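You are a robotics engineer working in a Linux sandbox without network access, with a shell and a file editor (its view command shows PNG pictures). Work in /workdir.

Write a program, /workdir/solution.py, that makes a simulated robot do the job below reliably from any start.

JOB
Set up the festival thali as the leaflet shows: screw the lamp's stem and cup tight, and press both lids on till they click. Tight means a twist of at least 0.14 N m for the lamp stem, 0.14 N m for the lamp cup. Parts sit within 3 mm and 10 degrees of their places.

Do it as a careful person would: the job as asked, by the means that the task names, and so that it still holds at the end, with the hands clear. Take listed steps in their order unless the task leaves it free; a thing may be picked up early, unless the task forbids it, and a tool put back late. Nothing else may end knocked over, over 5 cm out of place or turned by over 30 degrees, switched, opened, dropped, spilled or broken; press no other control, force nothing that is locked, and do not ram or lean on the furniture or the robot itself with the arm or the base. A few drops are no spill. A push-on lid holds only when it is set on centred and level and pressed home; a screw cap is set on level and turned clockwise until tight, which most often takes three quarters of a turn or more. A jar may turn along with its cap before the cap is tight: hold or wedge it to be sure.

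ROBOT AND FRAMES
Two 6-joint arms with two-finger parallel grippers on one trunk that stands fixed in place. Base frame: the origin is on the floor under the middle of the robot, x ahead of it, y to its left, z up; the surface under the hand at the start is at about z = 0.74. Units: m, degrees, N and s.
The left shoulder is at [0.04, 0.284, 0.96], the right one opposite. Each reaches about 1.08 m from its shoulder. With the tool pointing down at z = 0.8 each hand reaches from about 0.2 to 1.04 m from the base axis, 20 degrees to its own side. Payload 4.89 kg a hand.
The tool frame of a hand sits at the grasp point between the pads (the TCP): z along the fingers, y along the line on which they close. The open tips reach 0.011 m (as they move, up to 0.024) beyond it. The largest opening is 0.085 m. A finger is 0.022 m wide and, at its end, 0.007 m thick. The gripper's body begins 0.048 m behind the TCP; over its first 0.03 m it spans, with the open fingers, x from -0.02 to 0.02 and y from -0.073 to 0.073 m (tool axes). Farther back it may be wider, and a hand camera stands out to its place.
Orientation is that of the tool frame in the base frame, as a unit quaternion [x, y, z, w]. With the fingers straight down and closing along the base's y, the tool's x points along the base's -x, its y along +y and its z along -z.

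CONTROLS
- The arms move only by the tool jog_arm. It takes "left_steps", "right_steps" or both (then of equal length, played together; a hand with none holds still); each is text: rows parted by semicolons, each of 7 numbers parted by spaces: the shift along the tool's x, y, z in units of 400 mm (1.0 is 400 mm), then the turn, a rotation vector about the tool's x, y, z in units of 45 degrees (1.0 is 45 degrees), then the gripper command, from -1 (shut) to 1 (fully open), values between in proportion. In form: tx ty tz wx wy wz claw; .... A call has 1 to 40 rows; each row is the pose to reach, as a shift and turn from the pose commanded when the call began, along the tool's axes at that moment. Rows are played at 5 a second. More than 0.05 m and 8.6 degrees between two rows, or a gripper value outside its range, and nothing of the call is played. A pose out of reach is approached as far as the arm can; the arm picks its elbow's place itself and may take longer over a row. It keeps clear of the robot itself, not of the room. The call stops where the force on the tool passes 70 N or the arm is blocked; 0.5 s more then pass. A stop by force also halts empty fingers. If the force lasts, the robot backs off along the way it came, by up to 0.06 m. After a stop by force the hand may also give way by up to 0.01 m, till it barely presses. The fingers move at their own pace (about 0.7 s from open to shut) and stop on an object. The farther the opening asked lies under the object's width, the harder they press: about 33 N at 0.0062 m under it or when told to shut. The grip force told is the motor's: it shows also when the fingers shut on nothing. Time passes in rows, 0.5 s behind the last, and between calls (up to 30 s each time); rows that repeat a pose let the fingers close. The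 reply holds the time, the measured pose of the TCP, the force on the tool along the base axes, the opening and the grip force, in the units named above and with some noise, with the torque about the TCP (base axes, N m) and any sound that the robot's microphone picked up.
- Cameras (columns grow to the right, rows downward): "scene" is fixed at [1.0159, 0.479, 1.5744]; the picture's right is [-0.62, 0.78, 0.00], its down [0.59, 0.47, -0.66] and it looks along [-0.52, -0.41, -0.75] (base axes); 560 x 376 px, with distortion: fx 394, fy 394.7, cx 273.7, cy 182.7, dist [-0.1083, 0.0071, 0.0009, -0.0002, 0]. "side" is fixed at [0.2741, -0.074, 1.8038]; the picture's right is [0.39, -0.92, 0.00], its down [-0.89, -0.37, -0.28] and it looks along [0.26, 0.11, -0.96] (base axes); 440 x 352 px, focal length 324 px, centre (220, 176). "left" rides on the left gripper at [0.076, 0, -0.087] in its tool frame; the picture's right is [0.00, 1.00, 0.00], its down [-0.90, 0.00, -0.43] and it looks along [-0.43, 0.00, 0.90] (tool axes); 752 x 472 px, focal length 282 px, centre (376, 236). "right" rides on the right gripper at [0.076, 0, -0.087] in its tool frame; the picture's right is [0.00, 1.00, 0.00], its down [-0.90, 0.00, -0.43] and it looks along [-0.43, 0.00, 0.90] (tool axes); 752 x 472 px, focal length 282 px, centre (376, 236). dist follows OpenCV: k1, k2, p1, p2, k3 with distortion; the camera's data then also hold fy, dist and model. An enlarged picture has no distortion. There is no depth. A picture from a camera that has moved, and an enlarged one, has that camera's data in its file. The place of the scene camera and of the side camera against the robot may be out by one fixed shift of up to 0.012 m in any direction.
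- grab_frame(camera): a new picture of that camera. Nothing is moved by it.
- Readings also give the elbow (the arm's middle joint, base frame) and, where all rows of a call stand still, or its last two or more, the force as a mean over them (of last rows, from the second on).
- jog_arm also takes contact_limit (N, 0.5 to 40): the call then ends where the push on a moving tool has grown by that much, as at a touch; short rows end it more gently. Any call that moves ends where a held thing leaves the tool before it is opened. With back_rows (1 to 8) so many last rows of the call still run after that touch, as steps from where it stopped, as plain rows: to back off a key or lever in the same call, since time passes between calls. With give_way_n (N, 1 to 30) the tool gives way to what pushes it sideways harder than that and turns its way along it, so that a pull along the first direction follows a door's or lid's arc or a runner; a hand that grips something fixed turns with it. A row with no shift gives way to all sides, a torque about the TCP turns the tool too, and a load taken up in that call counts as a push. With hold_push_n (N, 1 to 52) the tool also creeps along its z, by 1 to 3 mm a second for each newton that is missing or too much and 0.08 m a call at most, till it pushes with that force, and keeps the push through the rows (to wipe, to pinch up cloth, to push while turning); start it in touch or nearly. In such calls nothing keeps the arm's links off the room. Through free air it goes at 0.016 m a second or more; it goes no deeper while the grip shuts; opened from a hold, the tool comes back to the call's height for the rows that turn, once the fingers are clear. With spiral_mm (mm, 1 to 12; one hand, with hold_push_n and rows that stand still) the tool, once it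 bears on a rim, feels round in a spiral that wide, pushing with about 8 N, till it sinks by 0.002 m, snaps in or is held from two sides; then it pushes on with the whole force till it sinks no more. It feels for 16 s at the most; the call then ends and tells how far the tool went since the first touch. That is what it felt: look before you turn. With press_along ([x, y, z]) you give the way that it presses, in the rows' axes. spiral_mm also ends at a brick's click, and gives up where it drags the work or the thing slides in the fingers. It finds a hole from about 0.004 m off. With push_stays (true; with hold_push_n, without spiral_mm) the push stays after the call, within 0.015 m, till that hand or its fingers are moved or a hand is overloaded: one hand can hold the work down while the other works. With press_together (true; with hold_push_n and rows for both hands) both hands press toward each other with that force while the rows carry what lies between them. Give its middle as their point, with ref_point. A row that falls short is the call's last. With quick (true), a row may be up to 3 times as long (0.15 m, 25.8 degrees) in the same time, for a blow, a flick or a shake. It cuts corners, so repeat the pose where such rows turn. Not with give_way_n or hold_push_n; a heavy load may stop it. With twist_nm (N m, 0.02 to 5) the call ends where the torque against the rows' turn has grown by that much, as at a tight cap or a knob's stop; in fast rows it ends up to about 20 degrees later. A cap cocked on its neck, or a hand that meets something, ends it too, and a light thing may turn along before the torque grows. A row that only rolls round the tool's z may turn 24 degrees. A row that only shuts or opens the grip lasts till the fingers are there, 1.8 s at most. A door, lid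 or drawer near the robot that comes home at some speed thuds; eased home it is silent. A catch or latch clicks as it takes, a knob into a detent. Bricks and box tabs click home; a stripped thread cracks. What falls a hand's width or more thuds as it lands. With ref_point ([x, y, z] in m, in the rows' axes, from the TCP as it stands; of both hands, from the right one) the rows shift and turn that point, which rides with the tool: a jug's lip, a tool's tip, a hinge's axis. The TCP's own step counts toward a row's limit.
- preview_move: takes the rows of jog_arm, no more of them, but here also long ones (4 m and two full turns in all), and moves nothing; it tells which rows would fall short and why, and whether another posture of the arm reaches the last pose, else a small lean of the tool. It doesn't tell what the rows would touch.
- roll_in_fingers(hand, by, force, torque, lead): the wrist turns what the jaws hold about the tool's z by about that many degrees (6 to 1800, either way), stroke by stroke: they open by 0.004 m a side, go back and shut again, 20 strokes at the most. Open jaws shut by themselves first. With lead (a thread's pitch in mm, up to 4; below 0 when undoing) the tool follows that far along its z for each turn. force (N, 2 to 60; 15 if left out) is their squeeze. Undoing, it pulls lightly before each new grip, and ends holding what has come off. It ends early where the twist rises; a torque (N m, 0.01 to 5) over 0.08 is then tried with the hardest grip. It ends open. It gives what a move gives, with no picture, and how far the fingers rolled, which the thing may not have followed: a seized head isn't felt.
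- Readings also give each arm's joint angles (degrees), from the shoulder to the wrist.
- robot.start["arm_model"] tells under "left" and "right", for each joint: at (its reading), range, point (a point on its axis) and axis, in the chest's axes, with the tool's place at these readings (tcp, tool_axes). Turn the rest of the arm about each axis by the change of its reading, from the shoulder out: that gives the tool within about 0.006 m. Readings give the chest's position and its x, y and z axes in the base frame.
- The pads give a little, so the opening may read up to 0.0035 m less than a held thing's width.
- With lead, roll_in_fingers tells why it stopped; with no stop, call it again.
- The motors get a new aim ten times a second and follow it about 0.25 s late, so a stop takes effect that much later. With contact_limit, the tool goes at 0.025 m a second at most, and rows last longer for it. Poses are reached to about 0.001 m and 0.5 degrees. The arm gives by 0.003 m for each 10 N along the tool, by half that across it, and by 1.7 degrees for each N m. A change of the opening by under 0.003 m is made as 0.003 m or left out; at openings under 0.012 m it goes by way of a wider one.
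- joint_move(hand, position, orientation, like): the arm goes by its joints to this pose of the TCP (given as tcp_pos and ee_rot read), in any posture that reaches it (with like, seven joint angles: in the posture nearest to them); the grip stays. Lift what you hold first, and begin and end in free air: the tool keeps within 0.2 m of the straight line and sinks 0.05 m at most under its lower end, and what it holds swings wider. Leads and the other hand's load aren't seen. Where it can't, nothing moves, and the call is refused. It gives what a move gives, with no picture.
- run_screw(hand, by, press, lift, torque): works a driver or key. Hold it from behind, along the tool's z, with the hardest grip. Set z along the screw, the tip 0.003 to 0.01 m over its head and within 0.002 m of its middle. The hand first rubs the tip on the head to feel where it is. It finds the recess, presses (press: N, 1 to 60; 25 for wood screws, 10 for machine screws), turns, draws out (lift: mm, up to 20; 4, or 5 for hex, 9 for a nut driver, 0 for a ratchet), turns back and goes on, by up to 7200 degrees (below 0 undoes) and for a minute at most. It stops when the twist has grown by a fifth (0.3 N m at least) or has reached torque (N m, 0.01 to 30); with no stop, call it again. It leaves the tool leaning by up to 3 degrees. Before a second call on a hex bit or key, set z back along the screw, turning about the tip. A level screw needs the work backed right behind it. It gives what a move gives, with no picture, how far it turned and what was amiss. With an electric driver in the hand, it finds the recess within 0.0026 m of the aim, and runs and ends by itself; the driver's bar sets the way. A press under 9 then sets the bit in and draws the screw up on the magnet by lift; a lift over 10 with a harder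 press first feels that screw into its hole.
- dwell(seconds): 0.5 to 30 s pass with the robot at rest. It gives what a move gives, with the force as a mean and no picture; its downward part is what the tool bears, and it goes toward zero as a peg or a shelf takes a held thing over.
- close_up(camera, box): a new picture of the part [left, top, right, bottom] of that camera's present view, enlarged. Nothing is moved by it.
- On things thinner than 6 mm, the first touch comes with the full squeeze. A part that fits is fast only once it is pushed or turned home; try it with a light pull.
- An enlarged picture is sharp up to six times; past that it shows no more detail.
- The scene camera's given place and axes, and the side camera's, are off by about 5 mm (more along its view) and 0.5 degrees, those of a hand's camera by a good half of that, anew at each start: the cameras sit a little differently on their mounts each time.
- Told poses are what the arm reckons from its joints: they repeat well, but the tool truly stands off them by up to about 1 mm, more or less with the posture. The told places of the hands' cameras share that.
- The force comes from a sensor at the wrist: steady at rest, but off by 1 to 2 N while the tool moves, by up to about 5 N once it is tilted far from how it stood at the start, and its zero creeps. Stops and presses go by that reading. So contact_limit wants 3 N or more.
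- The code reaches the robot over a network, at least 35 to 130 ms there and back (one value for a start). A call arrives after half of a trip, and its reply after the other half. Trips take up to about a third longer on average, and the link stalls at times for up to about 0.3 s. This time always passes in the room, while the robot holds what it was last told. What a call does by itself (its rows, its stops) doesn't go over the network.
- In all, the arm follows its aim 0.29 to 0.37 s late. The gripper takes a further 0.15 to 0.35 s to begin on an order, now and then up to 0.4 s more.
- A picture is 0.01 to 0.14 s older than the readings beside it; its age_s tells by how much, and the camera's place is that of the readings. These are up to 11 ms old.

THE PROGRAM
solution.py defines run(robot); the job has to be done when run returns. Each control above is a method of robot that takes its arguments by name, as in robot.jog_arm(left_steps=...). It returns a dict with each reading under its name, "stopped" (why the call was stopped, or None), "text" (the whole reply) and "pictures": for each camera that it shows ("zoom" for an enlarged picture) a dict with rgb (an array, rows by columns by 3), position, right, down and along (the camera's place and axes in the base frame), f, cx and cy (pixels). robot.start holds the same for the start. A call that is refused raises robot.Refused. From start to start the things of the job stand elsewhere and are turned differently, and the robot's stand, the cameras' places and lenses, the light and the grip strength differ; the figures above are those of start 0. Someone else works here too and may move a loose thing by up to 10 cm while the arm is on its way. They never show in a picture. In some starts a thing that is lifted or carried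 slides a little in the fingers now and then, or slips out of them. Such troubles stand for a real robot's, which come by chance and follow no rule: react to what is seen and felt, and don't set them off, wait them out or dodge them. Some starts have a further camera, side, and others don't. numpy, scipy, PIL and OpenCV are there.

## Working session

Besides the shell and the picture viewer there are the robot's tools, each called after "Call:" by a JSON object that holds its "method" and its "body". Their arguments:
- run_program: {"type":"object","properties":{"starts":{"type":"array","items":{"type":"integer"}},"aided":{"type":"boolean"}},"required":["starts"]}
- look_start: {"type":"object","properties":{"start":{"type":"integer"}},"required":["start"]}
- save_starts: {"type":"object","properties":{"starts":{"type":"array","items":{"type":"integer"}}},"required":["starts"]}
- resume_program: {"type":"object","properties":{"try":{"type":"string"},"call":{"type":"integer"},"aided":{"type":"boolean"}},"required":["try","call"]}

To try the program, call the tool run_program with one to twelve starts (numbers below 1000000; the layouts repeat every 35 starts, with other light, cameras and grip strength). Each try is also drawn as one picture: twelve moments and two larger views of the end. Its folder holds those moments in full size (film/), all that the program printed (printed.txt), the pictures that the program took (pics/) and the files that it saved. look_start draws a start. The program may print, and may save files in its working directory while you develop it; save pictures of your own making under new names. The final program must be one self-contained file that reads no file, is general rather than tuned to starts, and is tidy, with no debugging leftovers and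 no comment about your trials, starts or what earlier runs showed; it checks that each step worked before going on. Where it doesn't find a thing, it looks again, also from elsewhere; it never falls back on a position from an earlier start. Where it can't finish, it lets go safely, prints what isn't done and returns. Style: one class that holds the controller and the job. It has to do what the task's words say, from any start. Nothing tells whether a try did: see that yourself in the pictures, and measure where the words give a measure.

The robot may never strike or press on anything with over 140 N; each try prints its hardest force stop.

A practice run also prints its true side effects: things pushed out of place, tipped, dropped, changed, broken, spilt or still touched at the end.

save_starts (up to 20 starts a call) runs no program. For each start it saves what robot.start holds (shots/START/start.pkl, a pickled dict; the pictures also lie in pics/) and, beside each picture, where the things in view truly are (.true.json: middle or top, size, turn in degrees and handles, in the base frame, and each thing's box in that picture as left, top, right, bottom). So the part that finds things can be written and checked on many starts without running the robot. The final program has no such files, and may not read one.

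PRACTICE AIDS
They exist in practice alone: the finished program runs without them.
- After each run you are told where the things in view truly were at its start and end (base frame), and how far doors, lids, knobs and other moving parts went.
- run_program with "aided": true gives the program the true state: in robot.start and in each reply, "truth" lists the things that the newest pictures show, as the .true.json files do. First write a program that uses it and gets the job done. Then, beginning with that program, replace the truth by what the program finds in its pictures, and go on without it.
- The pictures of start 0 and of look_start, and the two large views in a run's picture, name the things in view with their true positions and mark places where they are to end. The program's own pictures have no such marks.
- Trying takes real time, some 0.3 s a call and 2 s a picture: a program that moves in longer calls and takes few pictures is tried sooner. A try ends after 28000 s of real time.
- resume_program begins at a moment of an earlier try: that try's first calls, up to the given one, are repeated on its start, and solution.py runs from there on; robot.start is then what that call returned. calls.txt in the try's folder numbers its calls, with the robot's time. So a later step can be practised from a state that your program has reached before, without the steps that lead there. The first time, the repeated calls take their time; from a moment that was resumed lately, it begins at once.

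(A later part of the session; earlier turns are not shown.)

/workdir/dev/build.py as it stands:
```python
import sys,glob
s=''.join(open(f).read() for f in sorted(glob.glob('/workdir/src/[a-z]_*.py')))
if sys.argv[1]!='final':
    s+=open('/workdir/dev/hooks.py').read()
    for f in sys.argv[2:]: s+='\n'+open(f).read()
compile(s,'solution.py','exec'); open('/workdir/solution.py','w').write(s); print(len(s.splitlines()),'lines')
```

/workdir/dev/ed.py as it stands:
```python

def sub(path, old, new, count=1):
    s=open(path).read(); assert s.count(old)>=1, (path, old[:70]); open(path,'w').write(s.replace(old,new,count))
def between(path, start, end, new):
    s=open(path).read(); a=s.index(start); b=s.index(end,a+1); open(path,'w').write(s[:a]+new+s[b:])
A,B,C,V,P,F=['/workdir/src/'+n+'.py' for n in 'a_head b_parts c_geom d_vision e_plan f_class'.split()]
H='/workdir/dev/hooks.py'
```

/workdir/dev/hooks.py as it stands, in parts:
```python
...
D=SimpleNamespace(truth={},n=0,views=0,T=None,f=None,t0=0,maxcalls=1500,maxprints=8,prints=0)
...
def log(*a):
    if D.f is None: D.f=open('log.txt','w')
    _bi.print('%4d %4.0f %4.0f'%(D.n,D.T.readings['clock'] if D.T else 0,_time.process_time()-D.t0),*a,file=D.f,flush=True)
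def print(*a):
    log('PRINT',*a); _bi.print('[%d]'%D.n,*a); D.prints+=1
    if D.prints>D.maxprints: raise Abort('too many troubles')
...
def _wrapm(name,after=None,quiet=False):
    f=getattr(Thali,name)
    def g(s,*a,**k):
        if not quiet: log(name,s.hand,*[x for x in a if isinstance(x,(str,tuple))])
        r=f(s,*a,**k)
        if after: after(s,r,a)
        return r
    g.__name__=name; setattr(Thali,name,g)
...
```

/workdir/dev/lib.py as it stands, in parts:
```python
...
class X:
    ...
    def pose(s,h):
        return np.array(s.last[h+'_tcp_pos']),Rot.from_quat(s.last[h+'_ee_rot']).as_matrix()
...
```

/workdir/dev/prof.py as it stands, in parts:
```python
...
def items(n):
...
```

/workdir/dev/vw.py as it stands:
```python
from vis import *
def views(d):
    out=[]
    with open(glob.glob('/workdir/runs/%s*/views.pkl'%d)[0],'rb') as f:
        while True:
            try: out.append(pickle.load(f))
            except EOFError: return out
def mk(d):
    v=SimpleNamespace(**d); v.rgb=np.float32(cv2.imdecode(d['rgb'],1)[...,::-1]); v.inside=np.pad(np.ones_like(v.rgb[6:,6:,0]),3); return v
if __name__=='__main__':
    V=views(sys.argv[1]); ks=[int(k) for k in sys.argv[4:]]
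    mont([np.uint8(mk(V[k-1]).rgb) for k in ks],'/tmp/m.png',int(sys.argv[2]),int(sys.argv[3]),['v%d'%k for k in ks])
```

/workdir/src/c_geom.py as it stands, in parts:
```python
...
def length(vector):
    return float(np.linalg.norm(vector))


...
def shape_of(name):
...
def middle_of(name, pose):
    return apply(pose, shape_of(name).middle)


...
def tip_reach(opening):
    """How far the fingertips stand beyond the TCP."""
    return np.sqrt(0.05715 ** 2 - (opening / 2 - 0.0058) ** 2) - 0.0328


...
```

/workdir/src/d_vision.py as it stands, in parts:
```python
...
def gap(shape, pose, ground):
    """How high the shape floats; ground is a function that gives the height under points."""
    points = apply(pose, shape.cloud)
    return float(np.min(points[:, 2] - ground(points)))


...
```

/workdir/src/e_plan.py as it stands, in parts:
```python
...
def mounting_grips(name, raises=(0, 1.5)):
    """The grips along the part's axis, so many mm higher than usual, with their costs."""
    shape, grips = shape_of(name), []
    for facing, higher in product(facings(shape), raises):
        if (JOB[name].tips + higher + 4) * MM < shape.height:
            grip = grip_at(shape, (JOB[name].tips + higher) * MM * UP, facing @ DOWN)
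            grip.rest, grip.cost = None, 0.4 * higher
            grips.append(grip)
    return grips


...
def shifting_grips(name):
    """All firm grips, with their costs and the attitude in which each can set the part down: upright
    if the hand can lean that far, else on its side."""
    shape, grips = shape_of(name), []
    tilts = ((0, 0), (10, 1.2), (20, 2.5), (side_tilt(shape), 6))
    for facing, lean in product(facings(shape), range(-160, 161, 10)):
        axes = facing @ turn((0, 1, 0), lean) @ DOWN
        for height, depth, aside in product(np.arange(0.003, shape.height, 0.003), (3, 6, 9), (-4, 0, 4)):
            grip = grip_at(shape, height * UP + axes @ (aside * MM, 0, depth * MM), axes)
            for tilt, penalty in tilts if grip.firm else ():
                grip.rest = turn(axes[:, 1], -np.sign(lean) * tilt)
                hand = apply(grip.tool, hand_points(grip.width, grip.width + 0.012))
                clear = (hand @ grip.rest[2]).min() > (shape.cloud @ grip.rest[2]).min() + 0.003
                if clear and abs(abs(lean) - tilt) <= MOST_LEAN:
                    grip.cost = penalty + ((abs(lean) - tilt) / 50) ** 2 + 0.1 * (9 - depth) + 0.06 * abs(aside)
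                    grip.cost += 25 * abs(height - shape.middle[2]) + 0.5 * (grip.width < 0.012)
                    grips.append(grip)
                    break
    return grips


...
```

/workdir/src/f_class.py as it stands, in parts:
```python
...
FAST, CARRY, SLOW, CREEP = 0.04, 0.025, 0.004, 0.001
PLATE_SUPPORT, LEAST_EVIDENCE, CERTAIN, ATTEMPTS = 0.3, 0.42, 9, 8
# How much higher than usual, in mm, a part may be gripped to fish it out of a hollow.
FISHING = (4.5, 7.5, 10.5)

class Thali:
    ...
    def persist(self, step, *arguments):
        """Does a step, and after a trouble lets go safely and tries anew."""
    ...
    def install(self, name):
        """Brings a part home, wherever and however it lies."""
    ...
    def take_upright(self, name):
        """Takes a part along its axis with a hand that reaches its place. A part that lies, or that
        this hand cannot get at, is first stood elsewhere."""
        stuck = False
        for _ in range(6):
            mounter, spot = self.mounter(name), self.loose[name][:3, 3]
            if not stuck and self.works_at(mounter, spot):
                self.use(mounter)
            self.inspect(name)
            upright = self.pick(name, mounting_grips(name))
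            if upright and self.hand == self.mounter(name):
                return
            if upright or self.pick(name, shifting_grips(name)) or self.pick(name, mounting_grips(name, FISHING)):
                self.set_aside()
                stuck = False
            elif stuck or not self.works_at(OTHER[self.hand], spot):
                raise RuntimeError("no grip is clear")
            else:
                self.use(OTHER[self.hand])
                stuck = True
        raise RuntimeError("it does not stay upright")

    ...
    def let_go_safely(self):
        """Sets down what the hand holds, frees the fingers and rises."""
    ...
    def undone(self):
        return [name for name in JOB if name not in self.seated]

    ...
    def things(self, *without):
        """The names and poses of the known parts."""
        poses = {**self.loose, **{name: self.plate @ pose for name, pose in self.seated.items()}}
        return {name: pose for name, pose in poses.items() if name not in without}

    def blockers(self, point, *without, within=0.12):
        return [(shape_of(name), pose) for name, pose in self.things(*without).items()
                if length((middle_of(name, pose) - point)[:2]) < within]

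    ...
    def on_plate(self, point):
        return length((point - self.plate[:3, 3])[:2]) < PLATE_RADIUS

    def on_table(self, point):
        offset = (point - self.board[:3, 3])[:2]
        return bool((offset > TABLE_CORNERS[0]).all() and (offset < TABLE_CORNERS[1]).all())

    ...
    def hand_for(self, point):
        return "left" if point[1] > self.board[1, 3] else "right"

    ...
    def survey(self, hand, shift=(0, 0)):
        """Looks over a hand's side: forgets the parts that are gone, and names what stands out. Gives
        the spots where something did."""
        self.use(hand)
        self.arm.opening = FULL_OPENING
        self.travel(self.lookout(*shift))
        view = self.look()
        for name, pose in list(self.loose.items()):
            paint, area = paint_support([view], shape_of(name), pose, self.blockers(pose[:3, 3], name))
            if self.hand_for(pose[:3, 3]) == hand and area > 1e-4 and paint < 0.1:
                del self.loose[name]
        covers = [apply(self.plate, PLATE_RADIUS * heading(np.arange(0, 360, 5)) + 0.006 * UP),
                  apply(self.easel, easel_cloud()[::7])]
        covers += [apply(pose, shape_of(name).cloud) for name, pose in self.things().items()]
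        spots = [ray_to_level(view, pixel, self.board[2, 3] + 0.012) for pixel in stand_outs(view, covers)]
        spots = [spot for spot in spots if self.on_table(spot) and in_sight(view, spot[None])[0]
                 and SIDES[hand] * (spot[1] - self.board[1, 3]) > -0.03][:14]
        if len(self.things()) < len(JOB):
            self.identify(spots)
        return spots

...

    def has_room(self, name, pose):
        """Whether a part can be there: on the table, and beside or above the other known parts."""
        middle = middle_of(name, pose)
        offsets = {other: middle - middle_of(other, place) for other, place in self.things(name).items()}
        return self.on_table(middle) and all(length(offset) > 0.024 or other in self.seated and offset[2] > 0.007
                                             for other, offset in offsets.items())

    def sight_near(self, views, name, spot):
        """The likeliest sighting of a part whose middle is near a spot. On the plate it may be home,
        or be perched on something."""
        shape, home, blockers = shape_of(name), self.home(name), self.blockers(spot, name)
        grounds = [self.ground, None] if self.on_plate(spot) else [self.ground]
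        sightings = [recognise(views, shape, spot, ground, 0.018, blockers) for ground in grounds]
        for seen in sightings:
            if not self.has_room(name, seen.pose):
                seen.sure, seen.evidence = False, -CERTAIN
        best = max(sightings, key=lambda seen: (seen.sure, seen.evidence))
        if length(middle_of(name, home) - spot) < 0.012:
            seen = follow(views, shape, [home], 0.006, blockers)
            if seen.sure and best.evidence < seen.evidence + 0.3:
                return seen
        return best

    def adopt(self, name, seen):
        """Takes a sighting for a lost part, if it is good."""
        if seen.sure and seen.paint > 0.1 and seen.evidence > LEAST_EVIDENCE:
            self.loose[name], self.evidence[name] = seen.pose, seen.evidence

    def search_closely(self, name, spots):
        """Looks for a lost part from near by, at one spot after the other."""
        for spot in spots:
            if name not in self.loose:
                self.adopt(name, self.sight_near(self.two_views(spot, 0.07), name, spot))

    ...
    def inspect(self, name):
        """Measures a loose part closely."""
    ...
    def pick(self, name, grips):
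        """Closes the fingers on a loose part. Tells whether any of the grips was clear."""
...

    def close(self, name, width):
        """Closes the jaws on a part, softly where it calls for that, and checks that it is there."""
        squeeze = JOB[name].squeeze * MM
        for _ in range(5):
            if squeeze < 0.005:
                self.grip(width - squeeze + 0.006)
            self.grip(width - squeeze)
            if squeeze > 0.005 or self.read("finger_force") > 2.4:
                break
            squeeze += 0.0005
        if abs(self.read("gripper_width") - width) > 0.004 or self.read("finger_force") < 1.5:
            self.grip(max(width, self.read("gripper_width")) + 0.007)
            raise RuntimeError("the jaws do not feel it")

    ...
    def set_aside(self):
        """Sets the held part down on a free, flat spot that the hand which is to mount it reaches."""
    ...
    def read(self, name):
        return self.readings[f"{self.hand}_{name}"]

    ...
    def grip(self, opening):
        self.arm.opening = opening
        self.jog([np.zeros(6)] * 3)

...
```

```bash
cd /workdir && cat > /tmp/e5.py <<'EOF'
import sys; sys.path.insert(0,'/workdir/dev')
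from ed import *
between(F,'    def has_room(self','    def sight_near(','''    def has_room(self, name, pose):
        """Whether a part can be there: on the table, not sunk in, and beside or above the other known parts."""
        middle = middle_of(name, pose)
        offsets = {other: middle - middle_of(other, place) for other, place in self.things(name).items()}
        return self.on_table(middle) and gap(shape_of(name), pose, self.ground) > -0.005 and all(
            length(offset) > 0.024 or other in self.seated and offset[2] > 0.007 for other, offset in offsets.items())

''')
between(F,'    def adopt(self','    def search_closely(','''    def adopt(self, name, seen):
        """Takes a close sighting for a lost part. Its paint alone is not enough: a ring may mimic that."""
        if seen.sure and seen.paint > 0.1 and seen.edges > 0.52 and seen.evidence > 0.2:
            self.loose[name], self.evidence[name] = seen.pose, seen.evidence

''')
sub(F,"            if self.hand_for(pose[:3, 3]) == hand and area > 1e-4 and paint < 0.1:","            if self.hand_for(pose[:3, 3]) == hand and not self.on_plate(pose[:3, 3]) and area > 1e-4 and paint < 0.1:")
sub(P,"for tilt, penalty in tilts if grip.firm else ():","for tilt, penalty in tilts if grip.firm and grip.width > 0.009 else ():")
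EOF
python3 /tmp/e5.py; awk 'length>120{print FILENAME": "FNR}' src/*.py; cat > /tmp/x1.py <<'EOF'
RESUME=('036_start50',976)
_wrapm('grip',lambda s,r,a:log('   jaw ask %.1f got %.1f F %.1f'%(a[0]*1e3,s.read('gripper_width')*1e3,s.read('finger_force'))),True)
def main(T):
    n='laddoo'; T.task=n
    for k in range(4):
        try:
            T.inspect(n)
            if T.pick(n,mounting_grips(n,FISHING)):
                T.set_aside(); T.install(n); T.loose[n]=T.plate@T.seated.pop(n)
        except RuntimeError as e:
            print(e); T.let_go_safely()
EOF
python3 dev/build.py dev /tmp/x1.py
```

```text
2101 lines
```

Call:
{"method": "resume_program", "body": {"try": "036_start50", "call": 976, "aided": true}}

```text
start 50: the program ran to its end; ended at 2046 s after 96 calls; force stops 0; side effects: none; picture: runs/037_start50/film.png
truly, at the start (base frame, m): tea light middle [0.812, -0.329, 0.757], turned 79.0 degrees; powder pot middle [0.695, -0.234, 0.765], turned -69.0 degrees; rice pot middle [0.786, 0.294, 0.765], turned 2.0 degrees; copper urn middle [0.67, -0.161, 0.778], turned -174.0 degrees; leaf crown middle [0.868, 0.421, 0.771], turned 49.0 degrees; model coconut middle [0.552, -0.043, 0.766], turned 23.0 degrees; hand bell middle [0.61, -0.295, 0.787], turned -135.0 degrees; sweet bowl middle [0.714, 0.475, 0.759], turned 153.0 degrees; laddoo sweet middle [0.726, -0.328, 0.767], turned 52.0 degrees; lamp stem middle [0.869, 0.336, 0.764], turned 17.0 degrees; lamp cup middle [0.577, 0.301, 0.758], turned 140.0 degrees; powder pot lid middle [0.568, 0.441, 0.762], turned -23.0 degrees; rice pot lid middle [0.566, -0.216, 0.762], turned -178.0 degrees; thali plate middle [0.735, 0.07, 0.757], turned -90.0 degrees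; green project board middle [0.725, 0.07, 0.744], turned -90.0 degrees
truly, at the end (base frame, m): tea light middle [0.625, 0.024, 0.767], turned 102.0 degrees; powder pot middle [0.691, 0.144, 0.77], turned 130.0 degrees; rice pot middle [0.689, -0.004, 0.77], turned -16.0 degrees; copper urn middle [0.82, 0.069, 0.783], turned 126.0 degrees; leaf crown middle [0.868, 0.421, 0.771], turned 49.0 degrees; model coconut middle [0.552, -0.043, 0.766], turned 23.0 degrees; hand bell middle [0.777, 0.144, 0.792], turned 115.0 degrees; sweet bowl middle [0.776, -0.005, 0.765], turned 43.0 degrees; laddoo sweet middle [0.774, -0.007, 0.777], turned 57.0 degrees; lamp stem middle [0.647, 0.07, 0.784], turned 142.0 degrees; lamp cup middle [0.647, 0.07, 0.816], turned 165.0 degrees; powder pot lid middle [0.691, 0.144, 0.793], turned -92.0 degrees; rice pot lid middle [0.689, -0.004, 0.793], turned -150.0 degrees; thali plate middle [0.733, 0.07, 0.757], turned -90.0 degrees; green project board middle [0.725, 0.07, 0.744], turned -90.0 degrees; thali leaflet middle [1.015, 0.061, 0.873], turned -93.0 degrees
[997] the jaws do not feel it
[1023] the jaws do not feel it
[1049] the jaws do not feel it
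[1070] the jaws do not feel it
```

```bash
cd /workdir && head -32 runs/037_start50/log.txt | cut -c1-150; ls runs/037_start50/film; python3 - <<'EOF'
import sys; sys.path.insert(0,'/workdir/dev')
from vw import *
print(tip_reach(.035),tip_reach(.085),tip_reach(0.0))
EOF
```

```text
 976 1893    0 inspect right laddoo
 980 1899    1     rec laddoo v2 e0.72 p1.27 ev0.74 sure 4 [775.5  -7.3 776.9] tilt 0 err [ 1.5 -0.3 -0.1] true tilt 0
 980 1899    1     rec laddoo v2 e0.85 p1.30 ev0.88 sure 4 [774.8  -7.3 779.2] tilt 0 err [ 0.8 -0.3  2.2] true tilt 0
 980 1899    1     fol laddoo v2 e0.86 p1.28 ev0.97 sure 3 [774.8  -7.3 779.1] tilt 0 err [ 0.8 -0.3  2.1] true tilt 0
 980 1899    2   grip lean 0 slope 0.00 w 34.0 open 52 twist 36 phi 0 rest None
 985 1906    2     fol laddoo v3 e0.89 p1.58 ev1.08 sure 3 [775.2  -7.5 777.6] tilt 0 err [ 1.2 -0.5  0.6] true tilt 0
 986 1906    2     jog {'contact_limit': 5} [774.7  -7.4 806.8] F [1.3, -0.1, 0.8] w 0.0521 0.1 |  | 
 987 1910    2    jaw ask 38.8 got 38.9 F 0.1
 988 1912    2    jaw ask 32.8 got 32.9 F 0.1
 989 1914    2    jaw ask 38.3 got 38.9 F 0.1
 990 1915    2    jaw ask 32.3 got 32.9 F 0.0
 991 1917    2    jaw ask 37.8 got 37.9 F 0.0
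 992 1918    2    jaw ask 31.8 got 31.9 F 0.0
 993 1920    2    jaw ask 37.3 got 37.9 F 0.1
 994 1922    2    jaw ask 31.3 got 31.9 F 0.1
 995 1924    2    jaw ask 36.8 got 36.7 F 0.1
 996 1925    2    jaw ask 30.8 got 30.7 F 0.2
 997 1927    2    jaw ask 41.0 got 40.8 F 0.0
 997 1927    2 PRINT the jaws do not feel it
 997 1927    2 let_go_safely right
 999 1930    2 inspect right laddoo
1003 1936    3     rec laddoo v5 e0.78 p1.21 ev0.84 sure 6 [774.6  -7.2 778.3] tilt 46 err [ 0.6 -0.2  1.3] true tilt 0
1003 1936    4     rec laddoo v5 e0.86 p1.31 ev0.89 sure 4 [774.5  -7.3 779. ] tilt 0 err [ 0.5 -0.3  2. ] true tilt 0
1003 1936    4     fol laddoo v5 e0.86 p1.33 ev0.98 sure 3 [774.5  -7.3 779. ] tilt 0 err [ 0.5 -0.3  2. ] true tilt 0
1003 1936    4   grip lean 0 slope 0.00 w 34.0 open 52 twist -24 phi 0 rest None
1008 1944    4     fol laddoo v6 e0.88 p1.40 ev1.02 sure 3 [774.9  -7.2 778.5] tilt 0 err [ 0.9 -0.2  1.5] true tilt 0
1009 1944    4     jog {'contact_limit': 5} [773.7  -6.9 807. ] F [0.4, -0.7, 0.7] w 0.0523 0.0 |  | 
1013 1951    4    jaw ask 38.8 got 39.1 F 0.1
1014 1952    4    jaw ask 32.8 got 33.1 F 0.2
1015 1954    4    jaw ask 38.3 got 38.4 F 0.0
1016 1956    4    jaw ask 32.3 got 32.4 F 0.1
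1017 1957    4    jaw ask 37.8 got 38.4 F 0.1
00_0s.png
01_54s.png
02_104s.png
03_177s.png
04_286s.png
05_447s.png
06_731s.png
07_901s.png
08_1115s.png
09_1383s.png
10_1708s.png
11_2046s.png
0.02313954325877178 0.01100904586954616 0.024054925028532043
```

View /workdir/runs/037_start50/film.png

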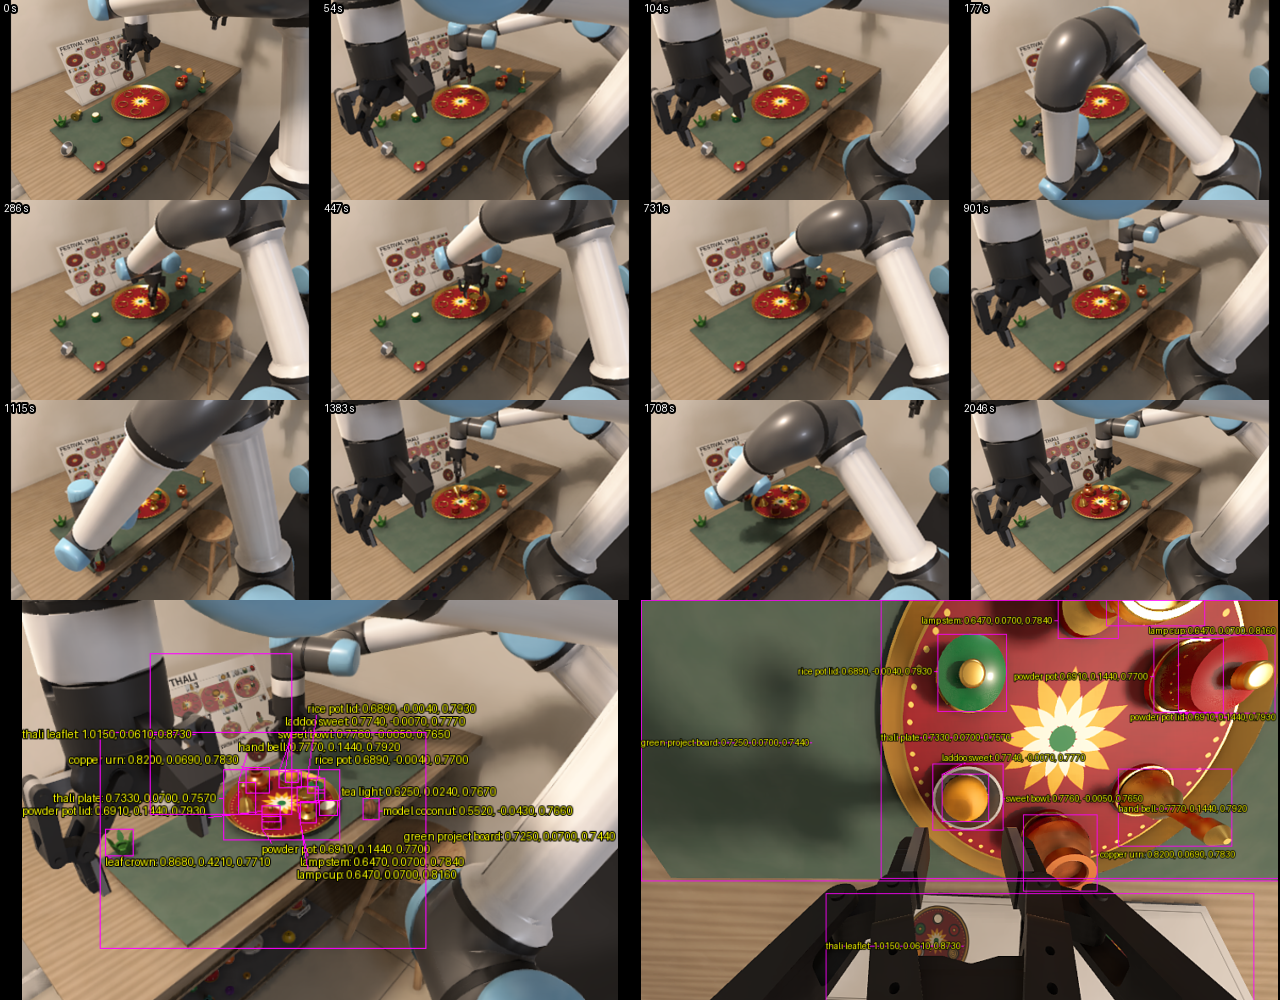

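```bash
cd /workdir && cat > /tmp/e6.py <<'EOF'
import sys; sys.path.insert(0,'/workdir/dev')
from ed import *
sub(P,"grip.rest, grip.cost = None, 0.4 * higher","grip.rest, grip.cost = None, 0.27 * higher ** 2")
sub(F,"FISHING = (4.5, 7.5, 10.5)","FISHING = (3, 4, 5, 6, 7.5, 9)")
sub(F,"            if upright or self.pick(name, shifting_grips(name)) or self.pick(name, mounting_grips(name, FISHING)):","            if upright or self.fish_out(name) or self.pick(name, shifting_grips(name)):")
sub(F,'''    def close(self, name, width):''','''    def fish_out(self, name):
        """Takes a part by its top if it sits in another. Tells whether it did."""
        return (bool(self.blockers(middle_of(name, self.loose[name]), name, within=0.015))
                and self.pick(name, mounting_grips(name, FISHING)))

    def close(self, name, width):''')
sub(F,'''        for _ in range(5):
            if squeeze < 0.005:''','''        for _ in range(7):
            if squeeze < 0.005:''')
EOF
python3 /tmp/e6.py; sed -i 's/T.pick(n,mounting_grips(n,FISHING))/T.fish_out(n)/' /tmp/x1.py; python3 dev/build.py dev /tmp/x1.py
```

```text
2106 lines
```

Call:
{"method": "resume_program", "body": {"try": "036_start50", "call": 976, "aided": true}}

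```text
start 50: the program ran to its end; ended at 2367 s after 278 calls; force stops 0; side effects: none; picture: runs/038_start50/film.png
truly, at the start (base frame, m): tea light middle [0.812, -0.329, 0.757], turned 79.0 degrees; powder pot middle [0.695, -0.234, 0.765], turned -69.0 degrees; rice pot middle [0.786, 0.294, 0.765], turned 2.0 degrees; copper urn middle [0.67, -0.161, 0.778], turned -174.0 degrees; leaf crown middle [0.868, 0.421, 0.771], turned 49.0 degrees; model coconut middle [0.552, -0.043, 0.766], turned 23.0 degrees; hand bell middle [0.61, -0.295, 0.787], turned -135.0 degrees; sweet bowl middle [0.714, 0.475, 0.759], turned 153.0 degrees; laddoo sweet middle [0.726, -0.328, 0.767], turned 52.0 degrees; lamp stem middle [0.869, 0.336, 0.764], turned 17.0 degrees; lamp cup middle [0.577, 0.301, 0.758], turned 140.0 degrees; powder pot lid middle [0.568, 0.441, 0.762], turned -23.0 degrees; rice pot lid middle [0.566, -0.216, 0.762], turned -178.0 degrees; thali plate middle [0.735, 0.07, 0.757], turned -90.0 degrees; green project board middle [0.725, 0.07, 0.744], turned -90.0 degrees
truly, at the end (base frame, m): tea light middle [0.625, 0.024, 0.767], turned 102.0 degrees; powder pot middle [0.691, 0.144, 0.77], turned 130.0 degrees; rice pot middle [0.689, -0.004, 0.77], turned -16.0 degrees; copper urn middle [0.82, 0.069, 0.783], turned 126.0 degrees; leaf crown middle [0.868, 0.421, 0.771], turned 49.0 degrees; model coconut middle [0.552, -0.043, 0.766], turned 23.0 degrees; hand bell middle [0.777, 0.144, 0.792], turned 115.0 degrees; sweet bowl middle [0.776, -0.005, 0.765], turned 43.0 degrees; laddoo sweet middle [0.776, -0.004, 0.777], turned -69.0 degrees; lamp stem middle [0.647, 0.07, 0.784], turned 142.0 degrees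; lamp cup middle [0.647, 0.07, 0.816], turned 165.0 degrees; powder pot lid middle [0.691, 0.144, 0.793], turned -92.0 degrees; rice pot lid middle [0.689, -0.004, 0.793], turned -150.0 degrees; thali plate middle [0.733, 0.07, 0.757], turned -90.0 degrees; green project board middle [0.725, 0.07, 0.744], turned -90.0 degrees; thali leaflet middle [1.015, 0.061, 0.873], turned -93.0 degrees
```

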